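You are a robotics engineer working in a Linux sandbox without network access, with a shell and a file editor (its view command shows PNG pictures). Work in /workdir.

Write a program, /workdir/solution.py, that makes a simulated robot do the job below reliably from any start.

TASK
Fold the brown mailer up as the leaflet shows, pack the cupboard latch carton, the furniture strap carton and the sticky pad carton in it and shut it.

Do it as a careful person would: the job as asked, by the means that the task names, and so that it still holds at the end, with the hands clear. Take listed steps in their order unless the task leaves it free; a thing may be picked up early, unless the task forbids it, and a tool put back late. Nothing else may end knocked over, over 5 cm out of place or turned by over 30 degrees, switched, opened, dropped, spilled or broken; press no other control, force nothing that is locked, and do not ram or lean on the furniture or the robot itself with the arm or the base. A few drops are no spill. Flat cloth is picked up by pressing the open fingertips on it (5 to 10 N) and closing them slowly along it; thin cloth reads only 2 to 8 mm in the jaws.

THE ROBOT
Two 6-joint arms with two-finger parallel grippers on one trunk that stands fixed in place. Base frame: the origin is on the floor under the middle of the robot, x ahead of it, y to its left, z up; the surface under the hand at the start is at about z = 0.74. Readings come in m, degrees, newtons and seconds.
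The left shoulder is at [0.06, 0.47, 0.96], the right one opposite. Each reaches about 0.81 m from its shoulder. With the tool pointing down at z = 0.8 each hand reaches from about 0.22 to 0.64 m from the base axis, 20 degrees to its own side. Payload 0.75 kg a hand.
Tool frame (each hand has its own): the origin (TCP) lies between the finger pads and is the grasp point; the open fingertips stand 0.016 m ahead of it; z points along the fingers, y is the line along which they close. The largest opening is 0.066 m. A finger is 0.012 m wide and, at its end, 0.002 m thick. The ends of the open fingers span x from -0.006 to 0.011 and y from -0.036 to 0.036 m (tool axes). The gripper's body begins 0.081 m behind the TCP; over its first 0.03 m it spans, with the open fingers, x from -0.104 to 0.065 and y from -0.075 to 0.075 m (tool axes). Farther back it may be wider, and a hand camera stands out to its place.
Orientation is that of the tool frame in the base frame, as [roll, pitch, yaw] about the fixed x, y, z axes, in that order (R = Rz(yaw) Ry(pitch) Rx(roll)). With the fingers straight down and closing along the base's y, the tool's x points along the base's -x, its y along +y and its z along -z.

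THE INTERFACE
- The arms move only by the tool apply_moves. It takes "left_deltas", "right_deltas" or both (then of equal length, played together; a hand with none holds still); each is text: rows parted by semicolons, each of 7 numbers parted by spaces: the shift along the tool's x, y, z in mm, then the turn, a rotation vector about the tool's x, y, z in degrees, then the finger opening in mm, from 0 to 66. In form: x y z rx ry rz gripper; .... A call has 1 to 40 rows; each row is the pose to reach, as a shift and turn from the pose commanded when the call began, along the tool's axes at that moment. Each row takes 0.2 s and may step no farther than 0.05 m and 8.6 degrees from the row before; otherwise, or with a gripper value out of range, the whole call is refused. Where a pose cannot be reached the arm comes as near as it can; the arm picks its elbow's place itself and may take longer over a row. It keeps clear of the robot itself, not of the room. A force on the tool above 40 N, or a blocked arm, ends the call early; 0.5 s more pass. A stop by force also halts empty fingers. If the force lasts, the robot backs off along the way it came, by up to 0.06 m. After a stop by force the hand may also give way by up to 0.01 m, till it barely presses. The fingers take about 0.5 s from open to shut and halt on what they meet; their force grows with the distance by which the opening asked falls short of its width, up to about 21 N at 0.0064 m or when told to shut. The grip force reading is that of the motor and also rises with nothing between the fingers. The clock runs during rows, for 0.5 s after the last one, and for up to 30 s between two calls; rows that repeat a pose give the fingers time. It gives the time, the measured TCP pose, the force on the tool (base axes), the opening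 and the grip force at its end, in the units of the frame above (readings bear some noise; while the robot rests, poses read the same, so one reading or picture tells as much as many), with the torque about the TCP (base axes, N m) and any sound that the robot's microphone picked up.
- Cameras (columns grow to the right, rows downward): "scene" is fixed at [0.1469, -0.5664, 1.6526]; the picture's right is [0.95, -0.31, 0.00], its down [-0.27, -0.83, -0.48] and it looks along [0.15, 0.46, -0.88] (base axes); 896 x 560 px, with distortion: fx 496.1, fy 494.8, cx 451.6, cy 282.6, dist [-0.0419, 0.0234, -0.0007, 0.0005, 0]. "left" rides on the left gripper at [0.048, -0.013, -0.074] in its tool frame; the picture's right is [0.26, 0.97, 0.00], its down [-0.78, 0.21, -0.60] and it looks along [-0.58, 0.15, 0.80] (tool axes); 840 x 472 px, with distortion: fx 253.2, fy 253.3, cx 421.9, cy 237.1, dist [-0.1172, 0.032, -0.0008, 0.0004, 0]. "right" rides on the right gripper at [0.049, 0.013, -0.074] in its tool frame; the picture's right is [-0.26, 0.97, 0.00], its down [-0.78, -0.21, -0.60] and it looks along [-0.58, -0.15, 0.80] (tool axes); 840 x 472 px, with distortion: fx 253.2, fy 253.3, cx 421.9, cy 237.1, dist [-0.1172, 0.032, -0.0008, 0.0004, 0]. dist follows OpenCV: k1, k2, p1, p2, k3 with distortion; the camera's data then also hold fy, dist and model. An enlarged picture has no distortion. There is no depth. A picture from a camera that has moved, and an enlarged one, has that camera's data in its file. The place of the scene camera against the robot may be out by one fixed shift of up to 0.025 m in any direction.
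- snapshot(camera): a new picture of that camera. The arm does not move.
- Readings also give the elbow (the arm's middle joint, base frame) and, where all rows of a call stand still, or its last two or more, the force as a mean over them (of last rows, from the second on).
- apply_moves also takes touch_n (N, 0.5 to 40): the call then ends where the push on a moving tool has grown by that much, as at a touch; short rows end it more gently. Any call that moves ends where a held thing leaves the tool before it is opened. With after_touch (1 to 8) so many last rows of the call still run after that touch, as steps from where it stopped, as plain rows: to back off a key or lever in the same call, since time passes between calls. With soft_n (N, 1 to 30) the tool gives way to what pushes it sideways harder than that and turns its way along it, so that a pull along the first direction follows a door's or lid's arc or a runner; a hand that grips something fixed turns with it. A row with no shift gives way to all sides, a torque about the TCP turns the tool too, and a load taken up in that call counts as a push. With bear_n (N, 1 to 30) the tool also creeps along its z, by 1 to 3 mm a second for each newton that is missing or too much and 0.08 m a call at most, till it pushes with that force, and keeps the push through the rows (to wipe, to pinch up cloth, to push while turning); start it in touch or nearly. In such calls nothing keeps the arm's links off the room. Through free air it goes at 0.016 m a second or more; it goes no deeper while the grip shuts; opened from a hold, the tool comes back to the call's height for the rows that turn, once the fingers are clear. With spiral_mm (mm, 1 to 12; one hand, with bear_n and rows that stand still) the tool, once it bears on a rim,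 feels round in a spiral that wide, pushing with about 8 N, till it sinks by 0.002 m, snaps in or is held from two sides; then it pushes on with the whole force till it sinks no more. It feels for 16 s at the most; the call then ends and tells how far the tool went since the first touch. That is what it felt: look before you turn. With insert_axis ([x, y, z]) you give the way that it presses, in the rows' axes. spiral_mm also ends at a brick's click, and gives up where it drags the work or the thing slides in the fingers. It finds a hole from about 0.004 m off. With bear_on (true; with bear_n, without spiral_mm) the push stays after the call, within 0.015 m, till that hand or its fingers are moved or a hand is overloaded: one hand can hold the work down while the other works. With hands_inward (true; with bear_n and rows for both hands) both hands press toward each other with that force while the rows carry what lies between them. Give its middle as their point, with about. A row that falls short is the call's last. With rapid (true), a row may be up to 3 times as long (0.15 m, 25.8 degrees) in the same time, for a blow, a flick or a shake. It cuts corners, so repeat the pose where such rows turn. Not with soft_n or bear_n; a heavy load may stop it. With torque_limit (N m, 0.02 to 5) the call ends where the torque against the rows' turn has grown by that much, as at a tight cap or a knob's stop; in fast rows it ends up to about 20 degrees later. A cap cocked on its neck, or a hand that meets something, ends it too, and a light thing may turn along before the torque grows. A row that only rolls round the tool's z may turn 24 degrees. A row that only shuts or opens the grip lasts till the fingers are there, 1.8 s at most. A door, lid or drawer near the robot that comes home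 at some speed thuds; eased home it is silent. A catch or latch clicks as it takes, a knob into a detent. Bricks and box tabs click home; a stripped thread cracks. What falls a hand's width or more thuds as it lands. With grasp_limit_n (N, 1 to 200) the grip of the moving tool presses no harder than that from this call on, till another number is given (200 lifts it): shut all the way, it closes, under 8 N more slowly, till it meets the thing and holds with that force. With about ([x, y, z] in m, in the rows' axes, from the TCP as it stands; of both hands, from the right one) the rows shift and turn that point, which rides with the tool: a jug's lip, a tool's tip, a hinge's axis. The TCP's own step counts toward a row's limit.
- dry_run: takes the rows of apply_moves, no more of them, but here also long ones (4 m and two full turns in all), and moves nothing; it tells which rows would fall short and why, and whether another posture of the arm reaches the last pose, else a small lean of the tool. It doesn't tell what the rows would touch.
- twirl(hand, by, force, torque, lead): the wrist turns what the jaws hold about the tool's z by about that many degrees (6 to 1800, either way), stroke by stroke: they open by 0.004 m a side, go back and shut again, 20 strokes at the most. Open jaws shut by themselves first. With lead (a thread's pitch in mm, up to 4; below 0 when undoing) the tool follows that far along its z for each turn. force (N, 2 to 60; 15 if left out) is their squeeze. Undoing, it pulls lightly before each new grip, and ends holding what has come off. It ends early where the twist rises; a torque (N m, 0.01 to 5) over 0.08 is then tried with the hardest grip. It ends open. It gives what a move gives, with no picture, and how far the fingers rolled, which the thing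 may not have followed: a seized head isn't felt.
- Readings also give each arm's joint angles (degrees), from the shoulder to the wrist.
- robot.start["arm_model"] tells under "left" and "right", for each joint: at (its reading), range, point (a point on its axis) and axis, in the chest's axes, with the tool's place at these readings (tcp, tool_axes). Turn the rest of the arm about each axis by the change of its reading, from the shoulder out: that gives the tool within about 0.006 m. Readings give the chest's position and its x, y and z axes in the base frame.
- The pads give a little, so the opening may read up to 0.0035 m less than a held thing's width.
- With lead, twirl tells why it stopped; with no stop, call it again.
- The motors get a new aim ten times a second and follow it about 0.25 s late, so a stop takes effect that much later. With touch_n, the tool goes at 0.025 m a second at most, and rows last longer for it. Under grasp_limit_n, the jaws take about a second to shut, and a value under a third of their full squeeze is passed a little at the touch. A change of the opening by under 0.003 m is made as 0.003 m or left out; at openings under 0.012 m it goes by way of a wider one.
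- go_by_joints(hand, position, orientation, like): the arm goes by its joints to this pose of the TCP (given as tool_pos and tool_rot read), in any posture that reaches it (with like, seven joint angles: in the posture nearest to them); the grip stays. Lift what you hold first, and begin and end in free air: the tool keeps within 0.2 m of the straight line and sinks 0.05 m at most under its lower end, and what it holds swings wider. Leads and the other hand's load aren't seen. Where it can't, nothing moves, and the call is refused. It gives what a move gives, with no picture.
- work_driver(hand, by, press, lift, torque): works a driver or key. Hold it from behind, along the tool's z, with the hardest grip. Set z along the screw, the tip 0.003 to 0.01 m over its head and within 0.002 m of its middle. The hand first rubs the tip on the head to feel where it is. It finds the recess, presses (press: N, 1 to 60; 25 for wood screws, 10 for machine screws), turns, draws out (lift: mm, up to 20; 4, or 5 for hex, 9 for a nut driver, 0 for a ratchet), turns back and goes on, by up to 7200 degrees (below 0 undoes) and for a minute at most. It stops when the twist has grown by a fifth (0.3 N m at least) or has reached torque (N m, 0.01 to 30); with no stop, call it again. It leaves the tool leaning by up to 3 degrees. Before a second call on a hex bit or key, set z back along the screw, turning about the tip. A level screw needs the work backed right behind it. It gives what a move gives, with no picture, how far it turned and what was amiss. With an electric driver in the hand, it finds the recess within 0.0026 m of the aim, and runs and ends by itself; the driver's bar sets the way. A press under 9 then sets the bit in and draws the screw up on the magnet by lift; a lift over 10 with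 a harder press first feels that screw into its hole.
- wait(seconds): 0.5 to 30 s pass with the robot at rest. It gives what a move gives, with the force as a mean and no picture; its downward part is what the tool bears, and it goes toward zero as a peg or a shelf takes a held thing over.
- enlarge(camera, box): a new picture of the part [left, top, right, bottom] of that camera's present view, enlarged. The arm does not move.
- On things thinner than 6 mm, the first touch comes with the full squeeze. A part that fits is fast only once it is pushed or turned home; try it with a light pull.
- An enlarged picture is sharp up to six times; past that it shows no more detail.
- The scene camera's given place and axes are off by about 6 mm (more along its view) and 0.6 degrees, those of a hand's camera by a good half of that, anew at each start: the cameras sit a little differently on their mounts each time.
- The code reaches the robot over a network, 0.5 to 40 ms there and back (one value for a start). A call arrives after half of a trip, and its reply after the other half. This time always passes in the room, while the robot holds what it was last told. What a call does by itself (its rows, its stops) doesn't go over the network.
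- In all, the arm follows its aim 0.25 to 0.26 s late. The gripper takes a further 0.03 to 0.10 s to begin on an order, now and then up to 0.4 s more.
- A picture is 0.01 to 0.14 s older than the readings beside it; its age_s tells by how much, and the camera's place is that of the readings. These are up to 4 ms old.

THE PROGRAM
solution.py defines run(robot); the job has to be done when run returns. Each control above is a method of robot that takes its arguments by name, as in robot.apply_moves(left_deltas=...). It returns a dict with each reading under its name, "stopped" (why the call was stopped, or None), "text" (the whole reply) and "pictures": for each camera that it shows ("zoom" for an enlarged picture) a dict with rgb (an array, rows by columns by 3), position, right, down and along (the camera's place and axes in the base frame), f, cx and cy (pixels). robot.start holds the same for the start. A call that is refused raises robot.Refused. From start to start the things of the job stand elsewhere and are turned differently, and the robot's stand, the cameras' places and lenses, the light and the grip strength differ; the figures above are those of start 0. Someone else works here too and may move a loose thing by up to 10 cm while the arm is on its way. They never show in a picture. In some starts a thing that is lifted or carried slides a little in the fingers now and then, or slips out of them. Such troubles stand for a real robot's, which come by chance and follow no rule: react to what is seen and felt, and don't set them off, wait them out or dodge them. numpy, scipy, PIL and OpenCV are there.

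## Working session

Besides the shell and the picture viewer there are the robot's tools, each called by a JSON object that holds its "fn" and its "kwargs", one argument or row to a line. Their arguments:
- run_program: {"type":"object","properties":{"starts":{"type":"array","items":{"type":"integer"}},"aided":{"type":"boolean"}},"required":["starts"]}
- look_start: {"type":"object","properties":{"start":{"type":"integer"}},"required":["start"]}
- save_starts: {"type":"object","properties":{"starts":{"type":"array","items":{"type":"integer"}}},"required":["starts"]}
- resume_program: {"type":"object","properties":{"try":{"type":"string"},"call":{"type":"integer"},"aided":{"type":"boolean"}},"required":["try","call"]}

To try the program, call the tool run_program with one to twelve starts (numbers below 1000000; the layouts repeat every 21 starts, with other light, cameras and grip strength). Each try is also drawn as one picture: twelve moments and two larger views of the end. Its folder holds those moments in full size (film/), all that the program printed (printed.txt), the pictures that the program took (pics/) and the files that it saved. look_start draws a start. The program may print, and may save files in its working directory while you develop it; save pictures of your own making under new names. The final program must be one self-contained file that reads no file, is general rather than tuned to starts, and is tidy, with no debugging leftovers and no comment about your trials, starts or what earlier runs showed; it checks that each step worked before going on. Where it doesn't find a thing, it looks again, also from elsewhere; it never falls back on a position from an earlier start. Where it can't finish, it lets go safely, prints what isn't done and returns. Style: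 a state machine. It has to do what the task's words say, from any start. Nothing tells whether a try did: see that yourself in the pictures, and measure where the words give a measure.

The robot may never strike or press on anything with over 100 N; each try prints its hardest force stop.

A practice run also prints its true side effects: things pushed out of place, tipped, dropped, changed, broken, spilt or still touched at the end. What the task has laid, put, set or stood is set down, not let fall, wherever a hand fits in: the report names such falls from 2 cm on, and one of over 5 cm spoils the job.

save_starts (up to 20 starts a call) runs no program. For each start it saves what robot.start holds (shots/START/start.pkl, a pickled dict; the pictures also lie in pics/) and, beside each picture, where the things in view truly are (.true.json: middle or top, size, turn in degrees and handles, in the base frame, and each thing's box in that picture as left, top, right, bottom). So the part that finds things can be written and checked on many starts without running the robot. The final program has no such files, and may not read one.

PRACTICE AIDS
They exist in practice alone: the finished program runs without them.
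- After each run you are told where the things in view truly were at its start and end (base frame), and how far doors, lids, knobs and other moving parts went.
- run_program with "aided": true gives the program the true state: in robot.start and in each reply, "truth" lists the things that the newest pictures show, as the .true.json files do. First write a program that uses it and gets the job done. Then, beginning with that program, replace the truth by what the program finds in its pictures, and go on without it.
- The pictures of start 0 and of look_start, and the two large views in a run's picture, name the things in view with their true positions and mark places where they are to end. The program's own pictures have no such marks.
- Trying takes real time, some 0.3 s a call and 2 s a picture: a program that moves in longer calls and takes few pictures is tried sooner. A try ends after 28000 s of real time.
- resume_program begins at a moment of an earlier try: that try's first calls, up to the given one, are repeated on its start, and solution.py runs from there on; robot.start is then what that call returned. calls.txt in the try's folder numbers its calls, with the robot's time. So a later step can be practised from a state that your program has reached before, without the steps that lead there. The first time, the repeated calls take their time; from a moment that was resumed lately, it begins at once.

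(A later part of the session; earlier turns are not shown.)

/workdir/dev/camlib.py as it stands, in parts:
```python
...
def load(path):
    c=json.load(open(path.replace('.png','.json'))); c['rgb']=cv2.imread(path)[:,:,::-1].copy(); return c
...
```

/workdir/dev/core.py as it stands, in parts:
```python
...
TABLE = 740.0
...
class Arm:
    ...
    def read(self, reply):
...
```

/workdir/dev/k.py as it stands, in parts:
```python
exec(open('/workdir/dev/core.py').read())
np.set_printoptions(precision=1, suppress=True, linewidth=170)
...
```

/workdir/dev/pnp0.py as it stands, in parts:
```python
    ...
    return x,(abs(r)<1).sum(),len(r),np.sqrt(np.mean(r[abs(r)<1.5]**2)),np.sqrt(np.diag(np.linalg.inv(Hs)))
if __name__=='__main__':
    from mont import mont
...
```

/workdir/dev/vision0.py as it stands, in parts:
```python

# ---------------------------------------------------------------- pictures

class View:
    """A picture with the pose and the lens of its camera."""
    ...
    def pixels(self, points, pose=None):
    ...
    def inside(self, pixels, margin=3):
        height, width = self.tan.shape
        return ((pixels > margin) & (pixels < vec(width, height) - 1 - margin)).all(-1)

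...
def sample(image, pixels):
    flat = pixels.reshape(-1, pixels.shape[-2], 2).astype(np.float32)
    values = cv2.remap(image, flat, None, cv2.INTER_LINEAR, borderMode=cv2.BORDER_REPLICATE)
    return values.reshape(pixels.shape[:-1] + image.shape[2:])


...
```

View /workdir/v/a.png

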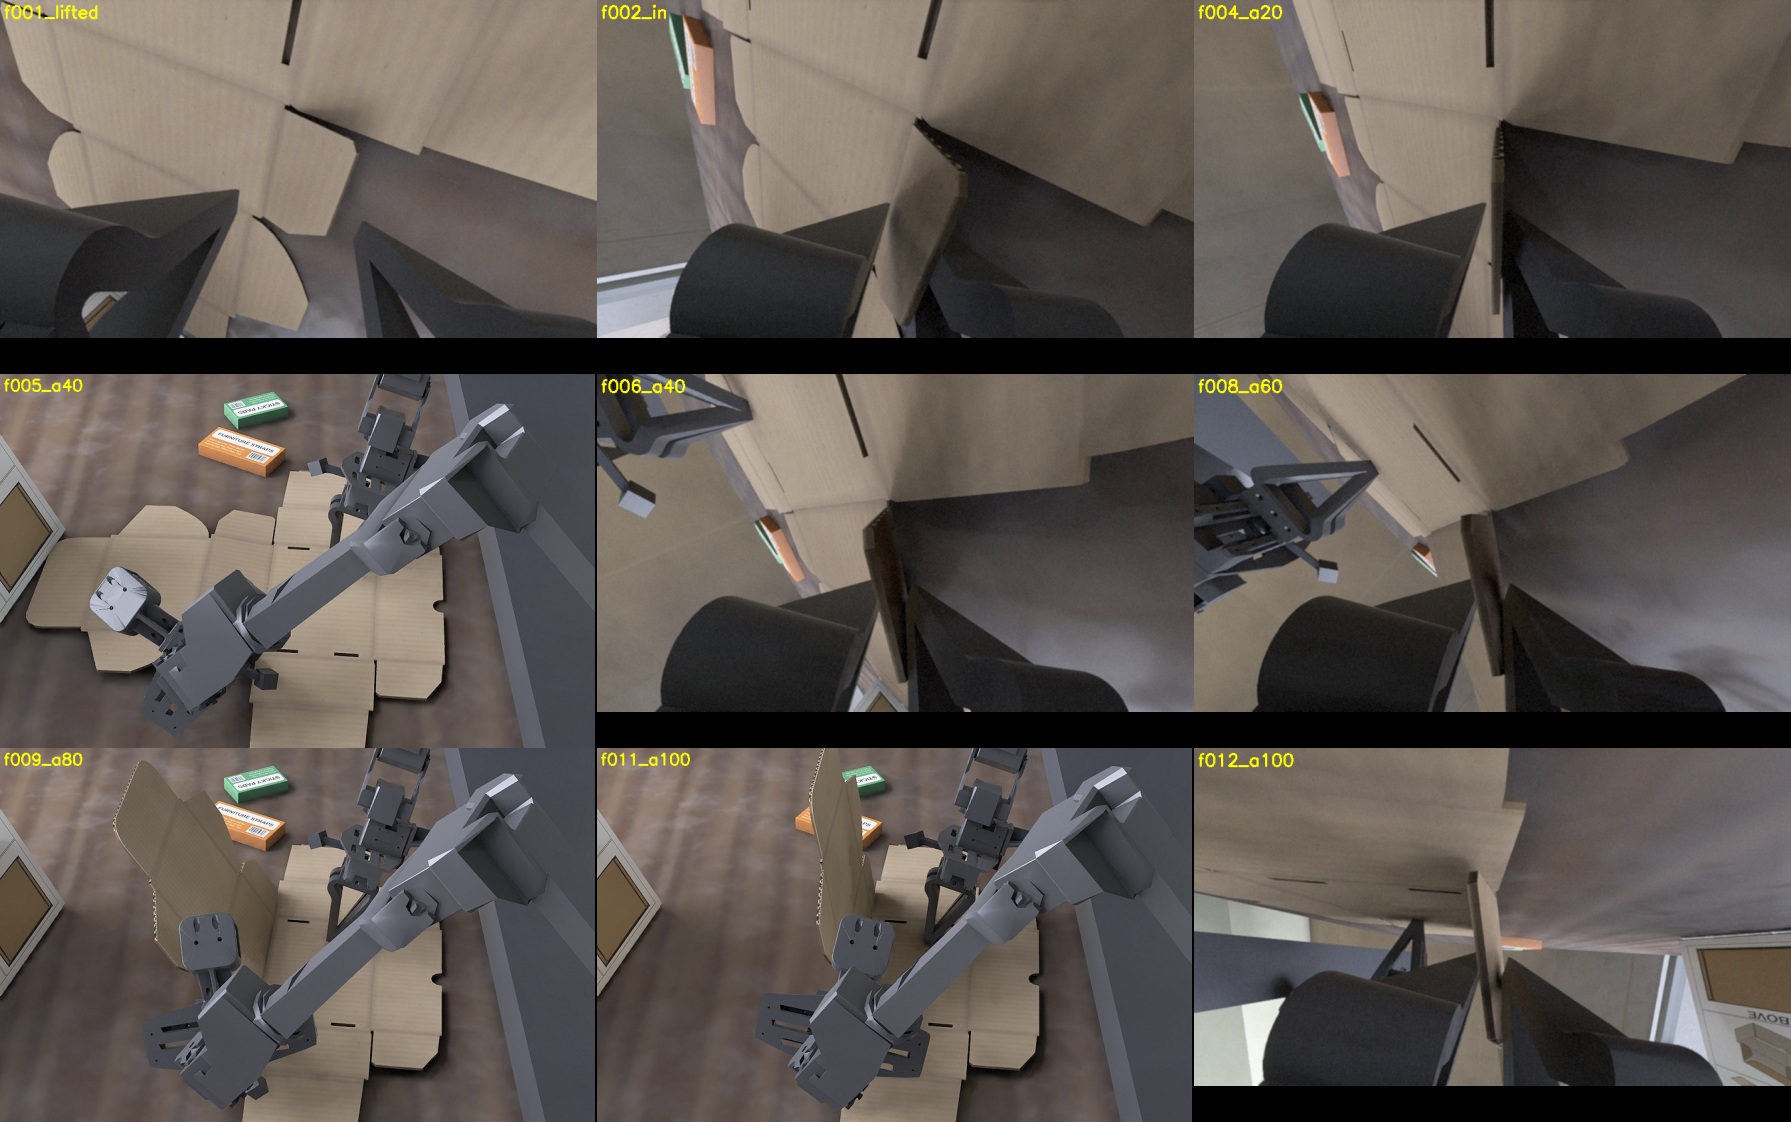

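```bash
cd /workdir/dev; cat > topv.py <<'EOF'
exec(open('/workdir/dev/core.py').read()); exec(open('/workdir/dev/vision0.py').read())
import pickle
def top(v,x0=100,x1=860,y0=-520,y1=520,s=2.2,z=TABLE):
    xs=np.arange(x1,x0,-s); ys=np.arange(y1,y0,-s)
    G=np.stack(list(np.meshgrid(xs,ys,indexing='ij'))+[np.full((len(xs),len(ys)),z)],-1)
    px=v.pixels(G); im=sample(v.rgb,px); im[~v.inside(px,0)]=0
    return im
if __name__=='__main__':
    T=[]
    for n in range(20):
        st=pickle.load(open(f'/workdir/shots/{n}/start.pkl','rb'))
        im=top(View(st['pictures']['scene']),s=2.4)[:,:,::-1]; im=np.ascontiguousarray((255*(im/255.)**.7).astype(np.uint8))
        for x in (170,600,700): cv2.line(im,(0,int((860-x)/2.4)),(500,int((860-x)/2.4)),(0,255,255),1)
        cv2.line(im,(int(520/2.4),0),(int(520/2.4),400),(0,255,255),1)
        cv2.putText(im,str(n),(5,25),0,.8,(0,255,255),2); T.append(im)
    cv2.imwrite('/workdir/v/a.png',np.vstack([np.hstack(T[i:i+4]) for i in range(0,20,4)]))
EOF
python3 topv.py
```

```text
(no output)
```

View /workdir/v/a.png

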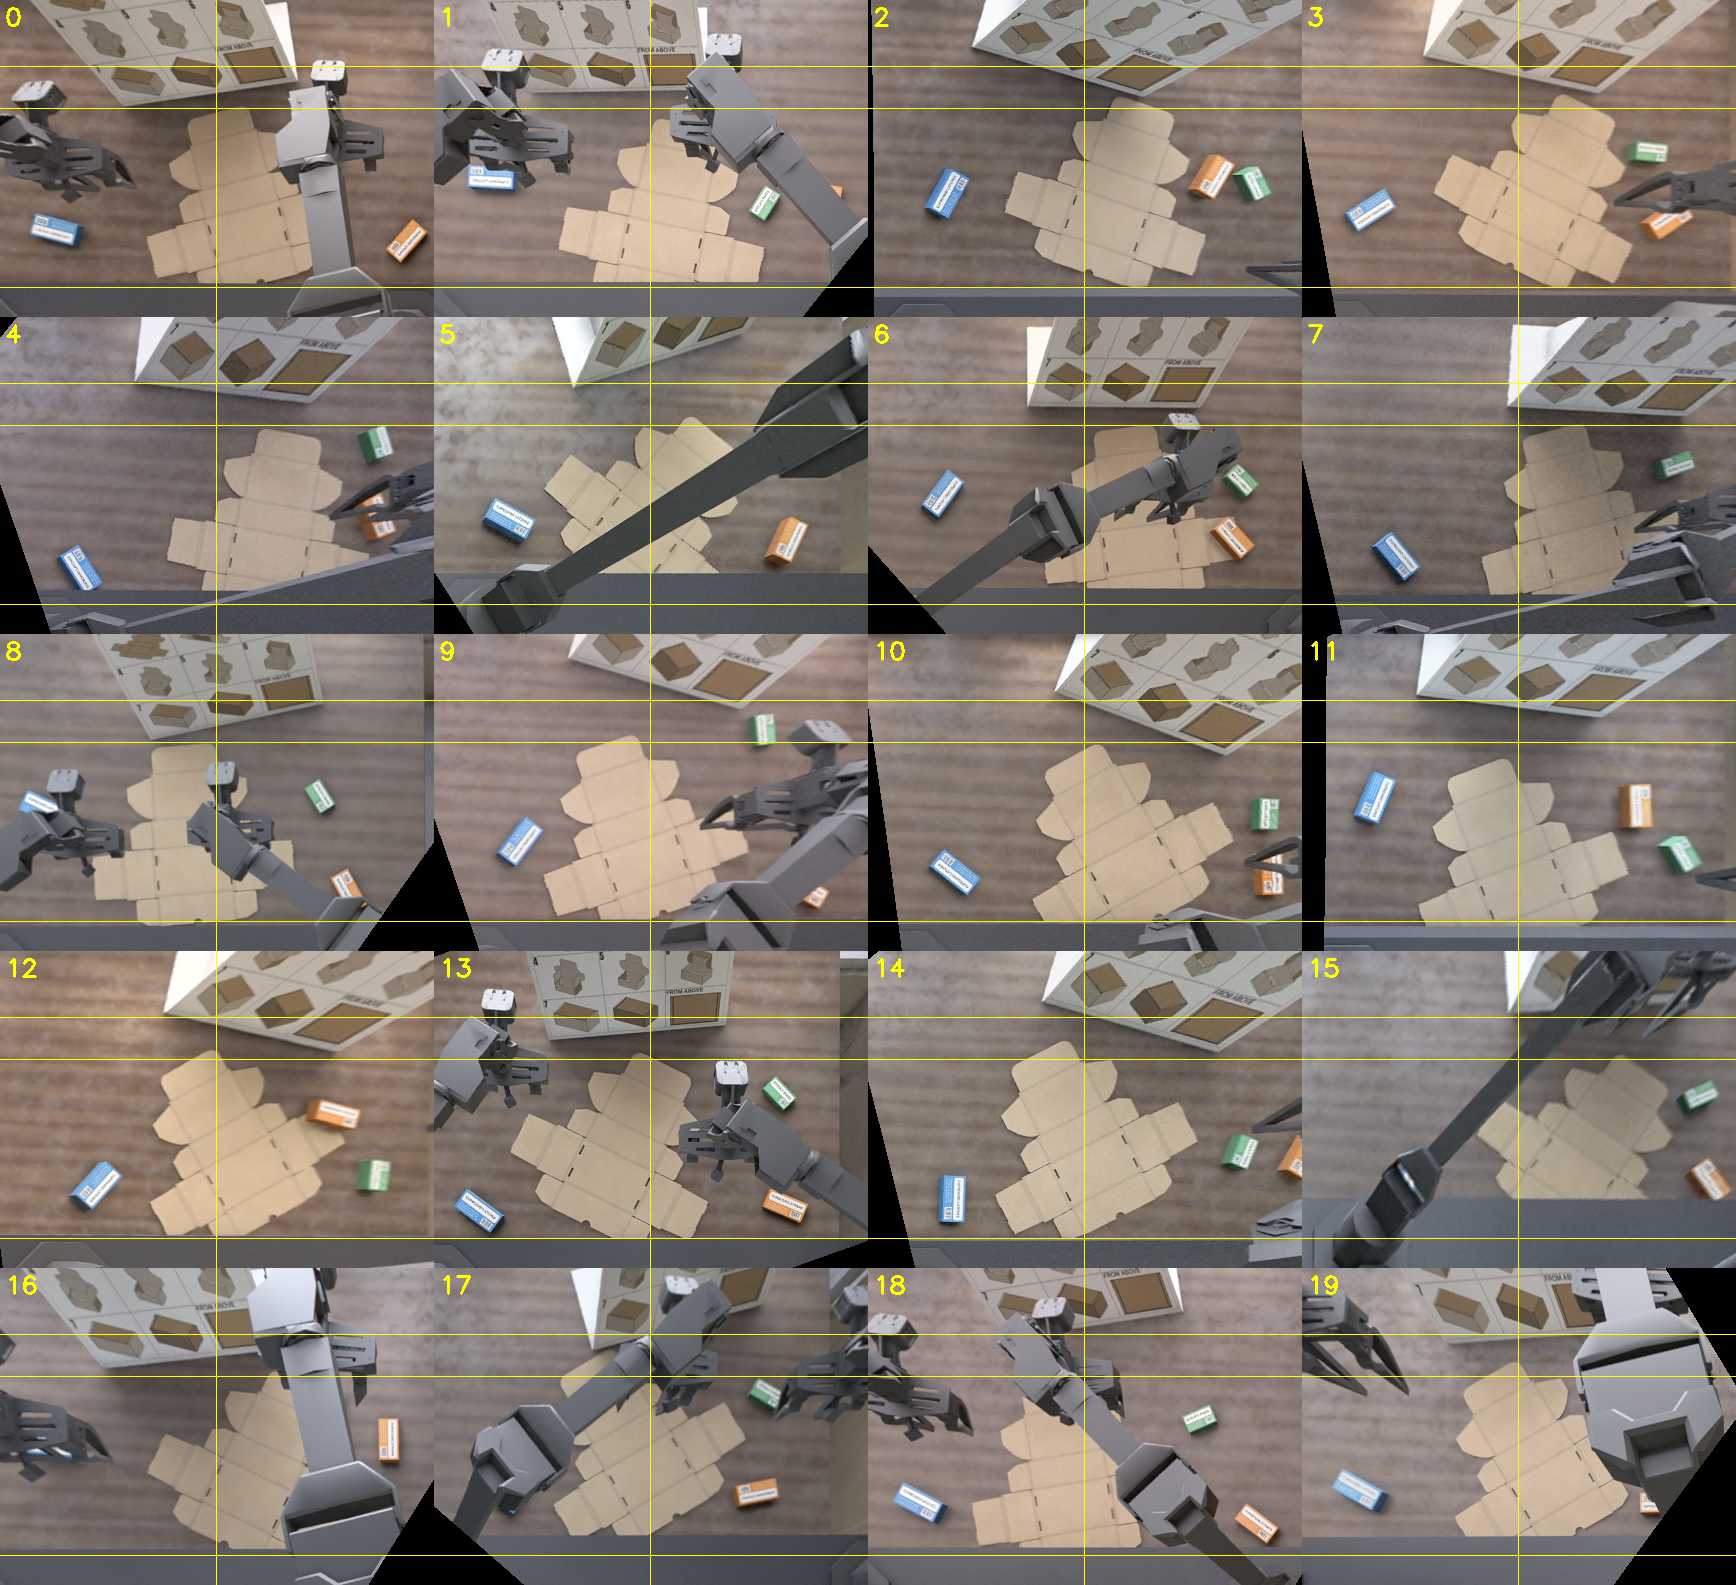

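```bash
cd /workdir; ls; ls dev runs; wc -l dev/*.py; cat dev/core.py
```

```text
dev
pics
poses.npy
runs
shots
solution.py
start0
v
dev:
base0.py
box.py
cal0.py
cal1.py
cal_005_start18.pkl
camlib.py
core.py
devtools.py
e1.py
e2.py
e3.py
fing0.py
fing1.py
fr.py
k.py
kin.py
mont.py
plot.py
pnp0.py
prim.py
topv.py
vision0.py

runs:
002_start2
003_start11
004_start18
005_start18
006_start18
007_start18
008_start18
008_start8
009_start2
010_start2
011_start2
012_start2
013_start2
014_start2
015_start2
016_start2
017_start2
018_start2
019_start2
   81 dev/base0.py
   43 dev/box.py
   12 dev/cal0.py
   28 dev/cal1.py
   11 dev/camlib.py
  308 dev/core.py
  125 dev/devtools.py
   20 dev/e1.py
   29 dev/e2.py
   26 dev/e3.py
   10 dev/fing0.py
   39 dev/fing1.py
   15 dev/fr.py
    5 dev/k.py
   22 dev/kin.py
   13 dev/mont.py
   20 dev/plot.py
   73 dev/pnp0.py
   24 dev/prim.py
   16 dev/topv.py
  176 dev/vision0.py
 1096 total
import numpy as np
import cv2
from scipy.ndimage import map_coordinates
from scipy.optimize import least_squares
from scipy.spatial.transform import Rotation

# Lengths are in millimetres and angles in degrees throughout.

# ---------------------------------------------------------------- geometry

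X, Y, Z = np.eye(3)
TABLE = 740.0


def vec(*a):
    return np.array(a, float)


def unit(v):
    v = np.asarray(v, float)
    return v / np.linalg.norm(v, axis=-1, keepdims=True)


def cos(a):
    return np.cos(np.radians(a))


def sin(a):
    return np.sin(np.radians(a))


def atan2(y, x):
    return np.degrees(np.arctan2(y, x))


def wrap(a, period=360.0):
    return (a + period / 2) % period - period / 2


def turn(v):
    """Rotation matrix of a rotation vector."""
    return cv2.Rodrigues(np.radians(np.asarray(v, float)))[0]


def turn_vector(R):
    return np.degrees(Rotation.from_matrix(R).as_rotvec())


def rot_x(a):
    c, s = cos(a), sin(a)
    return np.array([[1, 0, 0], [0, c, -s], [0, s, c]])


def rot_y(a):
    c, s = cos(a), sin(a)
    return np.array([[c, 0, s], [0, 1, 0], [-s, 0, c]])


def rot_z(a):
    c, s = cos(a), sin(a)
    return np.array([[c, -s, 0], [s, c, 0], [0, 0, 1]])


class Pose:
    """A rigid placement; a * b is b given in the frame a."""

    def __init__(self, p=(0, 0, 0), R=None):
        self.p = np.array(p, float)
        self.R = np.eye(3) if R is None else R

    def __mul__(self, other):
        return Pose(self.p + self.R @ other.p, self.R @ other.R)

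    def __call__(self, points):
        return np.asarray(points, float) @ self.R.T + self.p

    def inverse(self):
        return Pose(-self.R.T @ self.p, self.R.T)

    def shifted(self, d):
        return Pose(self.p + d, self.R)

    def nudged(self, x):
        """Shifted by x[:3] and turned about its own origin by x[3:]."""
        return Pose(self.p + x[:3], turn(x[3:]) @ self.R)

    def minus(self, other):
        return np.r_[self.p - other.p, turn_vector(self.R @ other.R.T)]


def on_table(x, y, yaw):
    return Pose((x, y, TABLE), rot_z(yaw))


def grip_axes(yaw, lean_x=0.0, lean_y=0.0):
    """Tool axes pointing down with the camera side toward `yaw`; the body leans toward +x and +y by the angles given."""
    return turn((-lean_y, lean_x, 0)) @ rot_z(yaw) @ np.diag([1.0, -1.0, -1.0])


class Trouble(Exception):
    """A step cannot go on as planned."""


# ---------------------------------------------------------------- arms

SIDE = {"left": 1, "right": -1}
UPPER_ARM, FOREARM, HAND = vec(59.55, 0, 300), 300.0, 199.8
FLANGE = np.array([[0, 0, 1.0], [0, 1, 0], [-1, 0, 0]])
TIP = Pose((2.6, 0, 16))
JOINT_LOW = vec(-170, -100, 14, -168, -100, -170)
JOINT_HIGH = vec(170, 68, 175, 168, 122, 170)
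FRICTION = vec(0.16, 0.76, 0.42, 0.14, 0.2, 0.14)
SAG = vec(0, -0.85, 0, 0, 0, 0)
STIFFNESS = vec(1.3, 4.4, 4.4, 0.45, 1.8, 0.3) * 1000
CALIBRATION_SPREAD = np.r_[1, 1, 1.5, 3, 3, 4, [1.0] * 3, [0.4] * 3, [3.0] * 3, [0.5] * 3]
WORK_MIDDLE = vec(330, 0, TABLE)


def forward(side, q):
    """Pose of the TCP, and a point on each joint's axis with its direction."""
    shoulder = vec(60, 470 * side, 960)
    waist = rot_z(-side * q[0])
    upper = waist @ rot_y(q[1])
    lower = upper @ rot_y(q[2] - 90)
    elbow = shoulder + upper @ UPPER_ARM
    wrist = elbow + lower[:, 0] * FOREARM
    rolled = lower @ rot_x(-side * q[3])
    hand = rolled @ rot_y(q[4]) @ rot_x(-side * q[5])
    points = np.array([shoulder, shoulder, elbow, wrist, wrist, wrist])
    axes = np.array([-side * Z, waist[:, 1], waist[:, 1], -side * lower[:, 0], rolled[:, 1], -side * hand[:, 0]])
    return Pose(wrist + hand[:, 0] * HAND, hand @ FLANGE), points, axes


def backward(side, pose, near):
    """Joint angles nearest to `near` that give the TCP's pose, or None."""
    w = pose.p - pose.R[:, 2] * HAND - vec(60, 470 * side, 960)
    reach, span, upper = np.hypot(w[0], w[1]), np.linalg.norm(w), np.linalg.norm(UPPER_ARM)
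    if span >= upper + FOREARM:
        return None
    waist = atan2(w[1], w[0])
    rise = atan2(w[2], reach) + np.degrees(np.arccos((upper ** 2 + span ** 2 - FOREARM ** 2) / (2 * upper * span)))
    shoulder = atan2(UPPER_ARM[2], UPPER_ARM[0]) - rise
    pitch = atan2(upper * sin(rise) - w[2], reach - upper * cos(rise))
    M = (rot_z(waist) @ rot_y(pitch)).T @ pose.R @ FLANGE.T
    bend = np.degrees(np.arccos(np.clip(M[0, 0], -1, 1)))
    roll, spin = -side * atan2(M[1, 0], -M[2, 0]), -side * atan2(M[0, 1], M[0, 2])
    arm = [-side * waist, shoulder, pitch + 90 - shoulder]
    options = [vec(*arm, near[3] + wrap(roll + flip - near[3]), sign * bend, near[5] + wrap(spin + flip - near[5]))
               for flip, sign in ((0, 1), (180, -1))]
    return min(options, key=lambda q: np.abs(q - near).sum())


class Arm:
    """One arm: its readings, its calibration and the aim last sent to it. Poses are those of the fingertips' middle."""

    def __init__(self, name, reply):
        self.name, self.side = name, SIDE[name]
        self.calibration = np.zeros(18)
        self.eye = Pose((48.6, -12.9 * self.side, -74.1), unit(np.array(
            [[0.2559 * self.side, 0.9667, 0], [-0.7758, 0.2053 * self.side, -0.5966], [-0.5768, 0.1527 * self.side, 0.8025]])).T)
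        self.read(reply)
        self.opening = self.width
        self.rest_at(self.joints)

    def read(self, reply):
        angles = np.delete(np.array(reply[self.name + "_joint angles"], float), 2)
        tcp = Pose(np.array(reply[self.name + "_tool_pos"]) * 1000,
                   Rotation.from_euler("xyz", reply[self.name + "_tool_rot"], degrees=True).as_matrix())
        pose, points, axes = forward(self.side, angles)
        J = np.vstack([np.radians(np.cross(axes, pose.p - points)).T / 0.06, axes.T / 0.04])
        error = tcp.minus(pose) / np.repeat([0.06, 0.04], 3)
        self.joints = angles + np.linalg.solve(J.T @ J + np.eye(6) / 0.04 ** 2, J.T @ error)
        self.width = reply[self.name + "_gripper_width"] * 1000
        self.force = np.array(reply[self.name + "_wrist_force"], float)

    def rest_at(self, q):
        self.aim, self.wanted, self.drag = q.copy(), q.copy(), np.zeros(6)

    def frames(self, calibration=None):
        c = self.calibration if calibration is None else calibration
        stand = Pose(WORK_MIDDLE + c[12:15], turn(c[15:18])) * Pose(-WORK_MIDDLE)
        return stand, c[:6], Pose(c[6:9], turn(c[9:12])) * TIP

    def pose_at(self, q, calibration=None):
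        stand, offsets, tool = self.frames(calibration)
        return stand * forward(self.side, q + offsets)[0] * tool

    def joints_for(self, pose, near):
        stand, offsets, tool = self.frames()
        q = backward(self.side, stand.inverse() * pose * tool.inverse(), near + offsets)
        return None if q is None else q - offsets

    @property
    def pose(self):
        return self.pose_at(self.joints)

    @property
    def goal(self):
        return self.pose_at(self.wanted)

    def camera_pose(self):
        return self.pose * TIP.inverse() * self.eye

    def yielding(self, q, push):
        """How far the joints' aim has to lie beyond q for the fingertips to push with the given force."""
        pose, points, axes = forward(self.side, q)
        return np.cross(axes, (pose * TIP).p - points) @ push / STIFFNESS


class Way:
    """A waypoint; what is left out stays as it was. `push` is a force to exert there, `dwell` a number of rows to stay."""

    def __init__(self, pose=None, opening=None, push=None, step=None, dwell=0):
        self.pose, self.opening, self.push, self.step, self.dwell = pose, opening, push, step, dwell


class Motion:
    """Turns waypoints into rows, leading each joint's aim by its friction."""

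    def __init__(self, robot):
        self.robot = robot
        self.arms = {name: Arm(name, robot.start) for name in SIDE}
        self.push = {name: np.zeros(3) for name in SIDE}
        self.reply = robot.start

    def take(self, reply):
        self.reply = reply
        for arm in self.arms.values():
            arm.read(reply)

    def plan(self, arm, ways, step):
        """Rows (joints, opening, push) along the waypoints; raises Trouble where the arm cannot follow."""
        pose, q, opening, push, rows = arm.goal, arm.wanted, arm.opening, self.push[arm.name], []
        for way in ways:
            way = Way(way) if isinstance(way, Pose) else way
            target = way.pose or pose
            end_push = push if way.push is None else np.asarray(way.push, float)
            opening = opening if way.opening is None else way.opening
            d = target.minus(pose)
            pace = way.step or step
            count = int(np.ceil(max(np.linalg.norm(d[:3]) / pace, np.linalg.norm(d[3:]) / min(6.5, pace),
                                    np.linalg.norm(end_push - push) / 3, 1) - 1e-3))
            for i in range(1, count + 1):
                after = arm.joints_for(pose.nudged(d * i / count), q)
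                if after is None or (after < JOINT_LOW).any() or (after > JOINT_HIGH).any() or np.abs(after - q).max() > 40:
                    raise Trouble(f"the {arm.name} arm cannot reach {np.round(target.p)}")
                q = after
                rows.append((q, opening, push + (end_push - push) * i / count))
            rows += [rows[-1]] * way.dwell
            pose, push = target, end_push
        return rows

    def send(self, aims, **options):
        """aims: for each arm a list of (joint aim, opening)."""
        for first in range(0, max(map(len, aims.values())), 40):
            text = {}
            for arm, rows in aims.items():
                origin = forward(arm.side, arm.aim)[0].inverse()
                steps = [(origin * forward(arm.side, q)[0], opening) for q, opening in rows[first:first + 40]]
                text[arm.name + "_deltas"] = "; ".join(
                    " ".join(f"{x:.3f}" for x in (*s.p, *turn_vector(s.R), np.clip(opening, 0, 66))) for s, opening in steps)
            self.take(self.robot.apply_moves(**text, **options))
            for arm, rows in aims.items():
                arm.aim, arm.opening = rows[first:first + 40][-1]
            if self.reply["stopped"] or "short" in self.reply["text"]:
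                for arm in aims:
                    arm.rest_at(arm.joints)
                    self.push[arm.name] = np.zeros(3)
                raise Trouble(f"a move ended early: {self.reply['stopped'] or self.reply['text']}")

    def move(self, paths, step=25.0, free=True, **options):
        """Plays the waypoints of one arm or of both together; `free` tells that they end without a load."""
        plans = {arm: self.plan(arm, ways, step) for arm, ways in paths.items()}
        length = max(map(len, plans.values()))
        aims = {}
        for arm, rows in plans.items():
            aims[arm] = []
            for q, opening, push in rows + [rows[-1]] * (length - len(rows)):
                arm.drag = np.clip(arm.drag + (q - arm.wanted) / 0.08, -1, 1)
                arm.wanted, self.push[arm.name] = q, push
                aims[arm].append((q + SAG + FRICTION * arm.drag + arm.yielding(q, push), opening))
        self.send(aims, **options)
        for arm in plans:
            if free and not self.push[arm.name].any():
                arm.aim = arm.aim - 0.6 * np.clip(arm.wanted - arm.joints, -1, 1) * np.abs(arm.drag)

    def settle(self, arm, within=0.7, tries=4):
        """Brings a free arm to its goal by correcting the aim of each joint that is off."""
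        for _ in range(tries):
            if np.linalg.norm(arm.pose.p - arm.goal.p) < within:
                return
            error = arm.wanted - arm.joints
            off = np.abs(error) > vec(0.04, 0.04, 0.05, 0.12, 0.08, 0.3)
            arm.drag = np.where(off, np.sign(error), arm.drag)
            self.send({arm: [(np.where(off, arm.wanted + SAG + 0.9 * FRICTION * arm.drag, arm.aim), arm.opening)]})
            arm.aim = arm.aim - 0.8 * off * np.clip(arm.wanted - arm.joints, -1, 1)

    def swing(self, arm, pose, near=None):
        """Goes to a pose in free air by the joints, which also makes the arm's aim known exactly."""
        q = arm.joints_for(pose, arm.wanted if near is None else near)
        if q is None:
            raise Trouble(f"the {arm.name} arm cannot reach {np.round(pose.p)}")
        tcp = forward(arm.side, q)[0]
        self.take(self.robot.go_by_joints(
            hand=arm.name, position=(tcp.p / 1000).tolist(),
            orientation=Rotation.from_matrix(tcp.R).as_euler("xyz", degrees=True).tolist(), like=np.insert(q, 2, 0).tolist()))
        arm.rest_at(arm.joints)
        self.push[arm.name] = np.zeros(3)
```

```bash
cd /workdir/dev; cat box.py prim.py devtools.py e3.py
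```

```text
# ---------------------------------------------------------------- the mailer

# Each flap: the panel that it hangs on, a point of its crease and the way it points in the flat blank.
CREASES = {"front wall": ("base", (-56.5, 0), (-1, 0)), "back wall": ("base", (56.6, 0), (1, 0)),
           "lid": ("back wall", (125.8, 0), (1, 0)), "tuck flap": ("lid", (235.3, 0), (1, 0))}
for _side, _s in SIDE.items():
    CREASES.update({f"{_side} front ear": ("front wall", (0, 90 * _s), (0, _s)),
                    f"{_side} back ear": ("back wall", (0, 90 * _s), (0, _s)),
                    f"{_side} outer wall": ("base", (0, 93.4 * _s), (0, _s)),
                    f"{_side} wall top": (f"{_side} outer wall", (0, 162.3 * _s), (0, _s)),
                    f"{_side} inner wall": (f"{_side} wall top", (0, 169.1 * _s), (0, _s)),
                    f"{_side} lid wing": ("lid", (0, 82 * _s), (0, _s))})


class Mailer:
    """The base's pose and the creases' angles. Points of any panel are given by their place in the flat blank."""

    def __init__(self, pose, angles=None):
        self.pose, self.angles = pose, dict.fromkeys(CREASES, 0.0) | (angles or {})

    def bent(self, angles):
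        return Mailer(self.pose, self.angles | angles)

    def panel(self, name):
        if name == "base":
            return self.pose
        parent, at, out = CREASES[name]
        pivot = vec(*at, CARD / 2)
        return self.panel(parent) * Pose(pivot, turn(vec(out[1], -out[0], 0) * self.angles[name])) * Pose(-pivot)


def tool_axes(body, camera):
    """Tool axes with the gripper's body in the direction `body` from the tips, and its camera as nearly toward `camera` as can be."""
    z = -unit(body)
    y = unit(np.cross(z, camera))
    return np.array([np.cross(y, z), y, z]).T


def finger_at(point, R, opening, toward):
    """Pose of the hand that has the inner edge of the fingertip on the side `toward` at a point."""
    return Pose(point - R[:, 1] * np.sign(R[:, 1] @ toward) * opening / 2, R)


def press(m, A, B, point, body, camera, force=12, opening=0, rise=40):
    P = lambda z: B * Pose(vec(*point, z), tool_axes(body, camera))
    m.move({A: [Way(P(rise), opening), P(10)]}, step=30)
    m.move({A: [Way(P(CARD), step=4), Way(push=(0, 0, -force))]}, free=False)


def lift_edge(m, A, box, name, point, top, force=7):
    """Friction-lifts the flap by its free edge at the flat point."""
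    B = box.pose; out = vec(*CREASES[name][2], 0); w = 50
    cam = vec(-1, 0, 0) if out[1] else vec(0, A.side, 0)
    def way(a, gap, z, push, step):
        F = box.bent({name: a}).panel(name)
        R = B.R @ tool_axes(Z + out * np.tan(np.radians(8 + a / 3)), cam)
        return Way(finger_at(F(vec(*point, z) + gap * out), R, w, B.R @ out), w, push=push, step=step)
    o = B.R @ out
    m.move({A: [way(0, 1.5, 30, (0, 0, 0), 30), way(0, 1.5, 10, None, 20)]}); m.settle(A)
    m.move({A: [way(0, 1.5, 0, None, 3), Way(push=(0, 0, -6))]}, free=False)
    m.move({A: [way(0, 0, 0, -force * o - 6 * Z, 3)]}, free=False)
    f = B.inverse()(A.pose(np.sign(A.pose.R[:, 1] @ o) * vec(0, A.width / 2, 0))); print('edge at', f, 'expected', point)
    m.move({A: [way(a, 0, 1, -force * (o * cos(a) + Z * sin(a)), 5) for a in np.linspace(0, top, 6)[1:]]}, free=False)
    f = B.inverse()(A.pose(np.sign(A.pose.R[:, 1] @ o) * vec(0, A.width / 2, 0))); print('lifted to', f, 'expected', B.inverse()(box.bent({name: top}).panel(name)(vec(*point, 1))))
    m.move({A: [Way(push=(0, 0, 0)), A.goal.shifted(o * 30)]}, free=False)


# ---- development helpers
import pickle, time, os, json
np.set_printoptions(precision=2, suppress=True, linewidth=170)
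LOG = []


def rep(m, arm, tag='', frame=None):
    p = arm.pose.p if frame is None else frame.inverse()(arm.pose.p)
    print(tag, arm.name[0], 't%.1f' % m.reply['t'], 'tip', np.round(p, 1), 'err', np.round(arm.pose.minus(arm.goal)[:3], 1), 'F', arm.force, 'w%.1f' % arm.width)


class Counted:
    def __init__(s, robot, n=0):
        s.robot, s.n, s.start, s.Refused, s.truth = robot, n, robot.start, robot.Refused, {}
        s.note(robot.start)
    def note(s, r):
        s.fresh = set()
        for t in r.get('truth') or []:
            s.truth[t['name'].replace('brown mailer ', '')] = t; s.fresh.add(t['name'].replace('brown mailer ', ''))
    def __getattr__(s, name):
        def call(**kw):
            s.n += 1
            r = getattr(s.robot, name)(**kw)
            if r.get('pictures'): s.note(r)
            for k in ('sound', 'sounds', 'heard'):
                if k in r: print('SOUND', r[k])
            return r
        return call


def checkpoint(m, name, **extra):
    m.take(m.robot.wait(seconds=0.5))
    pickle.dump(dict(n=m.robot.n, arms={k: {a: (v.__dict__ if isinstance(v, Pose) else v) for a, v in A.__dict__.items()} for k, A in m.arms.items()}, push=m.push,
                     extra={k: (v.__dict__ if isinstance(v, Pose) else v) for k, v in extra.items()}), open(f'ck_{name}.pkl', 'wb'))
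    print('CHECKPOINT', name, 'call', m.robot.n)


def restore(robot, path):
    d = pickle.load(open(path, 'rb'))
    m = Motion(Counted(robot, d['n']))
    un = lambda v: Pose(v['p'], v['R']) if isinstance(v, dict) and set(v) == {'p', 'R'} else v
    for k, A in m.arms.items():
        now = A.joints
        A.__dict__.update({a: un(v) for a, v in d['arms'][k].items()})
        if abs(now - A.joints).max() > .2: print('MISMATCH', now - A.joints)
    m.push = d['push']
    return m, {k: un(v) for k, v in d['extra'].items()}


def shot(m, arm, tag=''):
    r = m.robot.snapshot(camera=arm.name)
    v = View(r['pictures'][arm.name], arm.camera_pose())
    logpic(m, r['pictures'][arm.name], v.pose, tag, arm.name)
    return v


def logpic(m, pic, pose, tag, cam):
    LOG.append(dict(tag=tag, cam=cam, pic=pic, pose=(pose.p, pose.R), truth={k: m.robot.truth[k] for k in m.robot.fresh}, hands={k: (A.pose.p, A.pose.R, A.width) for k, A in m.arms.items()}))
    pickle.dump(LOG[-1], open('pic%03d.pkl' % len(LOG), 'wb'))


def angles(m):
    T = m.robot.truth; sh = lambda k: ''.join(w[0] for w in k.split()) if ' ' in k else k
    b = T.get('brown mailer')
    return ' '.join('%s=%d' % (sh(k), T[k]['now']) for k in sorted(m.robot.fresh) if 'now' in T[k] and abs(T[k]['now']) > 0.5) + (' | base %s %s tilt %s' % (b['centre'], b['yaw'] + 90, b['tilt']) if 'brown mailer' in m.robot.fresh else '')


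SCENE = []


def film(m, P, size=420, tag=''):
    if not SCENE: SCENE.append(View(m.robot.snapshot(camera='scene')['pictures']['scene']))
    v = SCENE[0]; c = v.pixels(np.array(P, float)); w = size / np.linalg.norm(P - v.pose.p) * v.focal[0] / 2
    r = m.robot.enlarge(camera='scene', box=[int(x) for x in (c[0] - w, c[1] - w * .625, c[0] + w, c[1] + w * .625)])
    im = np.ascontiguousarray(r['pictures']['zoom']['rgb'][:, :, ::-1])
    logpic(m, r['pictures']['zoom'], v.pose, tag, 'scene')
    cv2.imwrite('f%03d_%s.png' % (len(LOG), tag), im)
    print('  [%d %s]' % (len(LOG), tag), angles(m))


def fpose(point, R, width, which):
    return Pose(np.array(point, float) - R @ (0, which * (width / 2 + 0.85), 0), R)


def peek(m, arm, tag='', half=130):
    v = View(m.robot.start['pictures'][arm.name], arm.eye) if 'pictures' in m.robot.start and arm.name in m.robot.start['pictures'] else None
    c = vec(421.9, 237.1) + 253.2 * (lambda q: q[:2] / q[2])(arm.eye.inverse()(TIP.p))
    r = m.robot.enlarge(camera=arm.name, box=[int(x) for x in (c[0] - half, c[1] - half * .75, c[0] + half, c[1] + half * .45)])
    logpic(m, r['pictures']['zoom'], arm.camera_pose(), tag, arm.name + 'z')
    cv2.imwrite('f%03d_%s.png' % (len(LOG), tag), np.ascontiguousarray(r['pictures']['zoom']['rgb'][:, :, ::-1]))
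    print('  [%d %s]' % (len(LOG), tag), angles(m))


SERVO = []
_send = Motion.send
def send(self, aims, **o):
    try: _send(self, aims, **o)
    finally:
        for a in aims:
            SERVO.append(dict(side=a.side, aim=a.aim.copy(), q=a.joints.copy(), wanted=a.wanted.copy(), F=a.force.copy(), T=np.array(self.reply[a.name + '_ft_torque']), push=self.push[a.name].copy(), t=self.reply['t'], stopped=self.reply['stopped']))
        pickle.dump(SERVO, open('servo.pkl', 'wb'))
Motion.send = send


def truth_box(m, box, offset=None):
    """Angles from the truth; the base's pose from the truth's change since `offset` was noted."""
    for k in CREASES:
        if k in m.robot.fresh: box.angles[k] = m.robot.truth[k]['now']
    return box


def tpose(m):
    t = m.robot.truth['brown mailer']; return on_table(t['centre'][0] * 1000, t['centre'][1] * 1000, t['yaw'] + 90)


def yaw_of(P): return atan2(P.R[1, 0], P.R[0, 0])


def look(m, box, arm, tag='look'):
    v = shot(m, arm, tag); f = camera_over_blank(v, box.pose, spread=(10, 10, 10, 3.5, 3.5, 3.5))
    if f:
        P = v.pose * f[0].inverse(); print('  look', P.p, turn_vector(P.R)); box.pose = on_table(*P.p[:2], yaw_of(P))
    else: print('  look: no fit')
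def run(robot):
    m,ex=restore(robot,'/workdir/runs/018_start2/ck_drag.pkl'); B=ex['blank']; L,R=m.arms['left'],m.arms['right']
    box=Mailer(B); C=B((30,0,60))
    press(m,R,B,(-10,-50),(-.3,-.35,1),(1,0,0),15)
    lift_edge(m,L,box,'left back ear',(88,141.5),50)
    peek(m,L,'lifted',250)
    T=B.R@tool_axes((0,sin(50),cos(50)),(-1,0,0))
    F=lambda v,z,w: Way(finger_at(B((95,v,z)),T,w,-Z),w)
    m.move({L:[F(165,25,25),F(155,7,25)]},step=15); m.settle(L)
    m.move({L:[F(101,3.5,25),F(101,3.5,8)]},step=8); peek(m,L,'in',250)
    checkpoint(m,'fork',blank=B)
    def fork(a,w=8,out=0):
        W=box.bent({'back wall':a}).panel('back wall'); s=40-15*sin(a)**2
        d=B.R@vec(0,cos(s),sin(s))
        return Way(Pose(W((95,92,1.4))+(8+out)*d,tool_axes(d,-W.R[:,0])),w)
    for a in (20,40,60,80,100):
        m.move({L:[fork(a-10),fork(a)]},step=10); rep(m,L,'a%d'%a,B); film(m,C,600,'a%d'%a); peek(m,L,'a%d'%a,250)
    m.move({L:[fork(a) for a in (90,80,70,60,55)]+[fork(55,30)]},step=10); film(m,C,600,'rel'); peek(m,L,'rel',250)
    m.move({L:[fork(55,8)]})
    m.move({R:[Way(push=(0,0,0)),R.goal.shifted((0,0,15))]})
    press(m,R,B,(20,-155),(0,-.5,1),(1,0,0),18,rise=15)
    m.move({L:[fork(a) for a in (60,70,80,90,100)]},step=10)
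    for a in (120,140,160,170):
        m.move({L:[fork(a-10),fork(a)]},step=10); rep(m,L,'a%d'%a,B); film(m,C,600,'a%d'%a); peek(m,L,'a%d'%a,250)
    m.move({L:[fork(a) for a in range(160,79,-10)]+[fork(80,30),fork(80,30,70)]},step=10); film(m,C,600,'rel'); peek(m,L,'rel',250)
    checkpoint(m,'back',blank=B)
```

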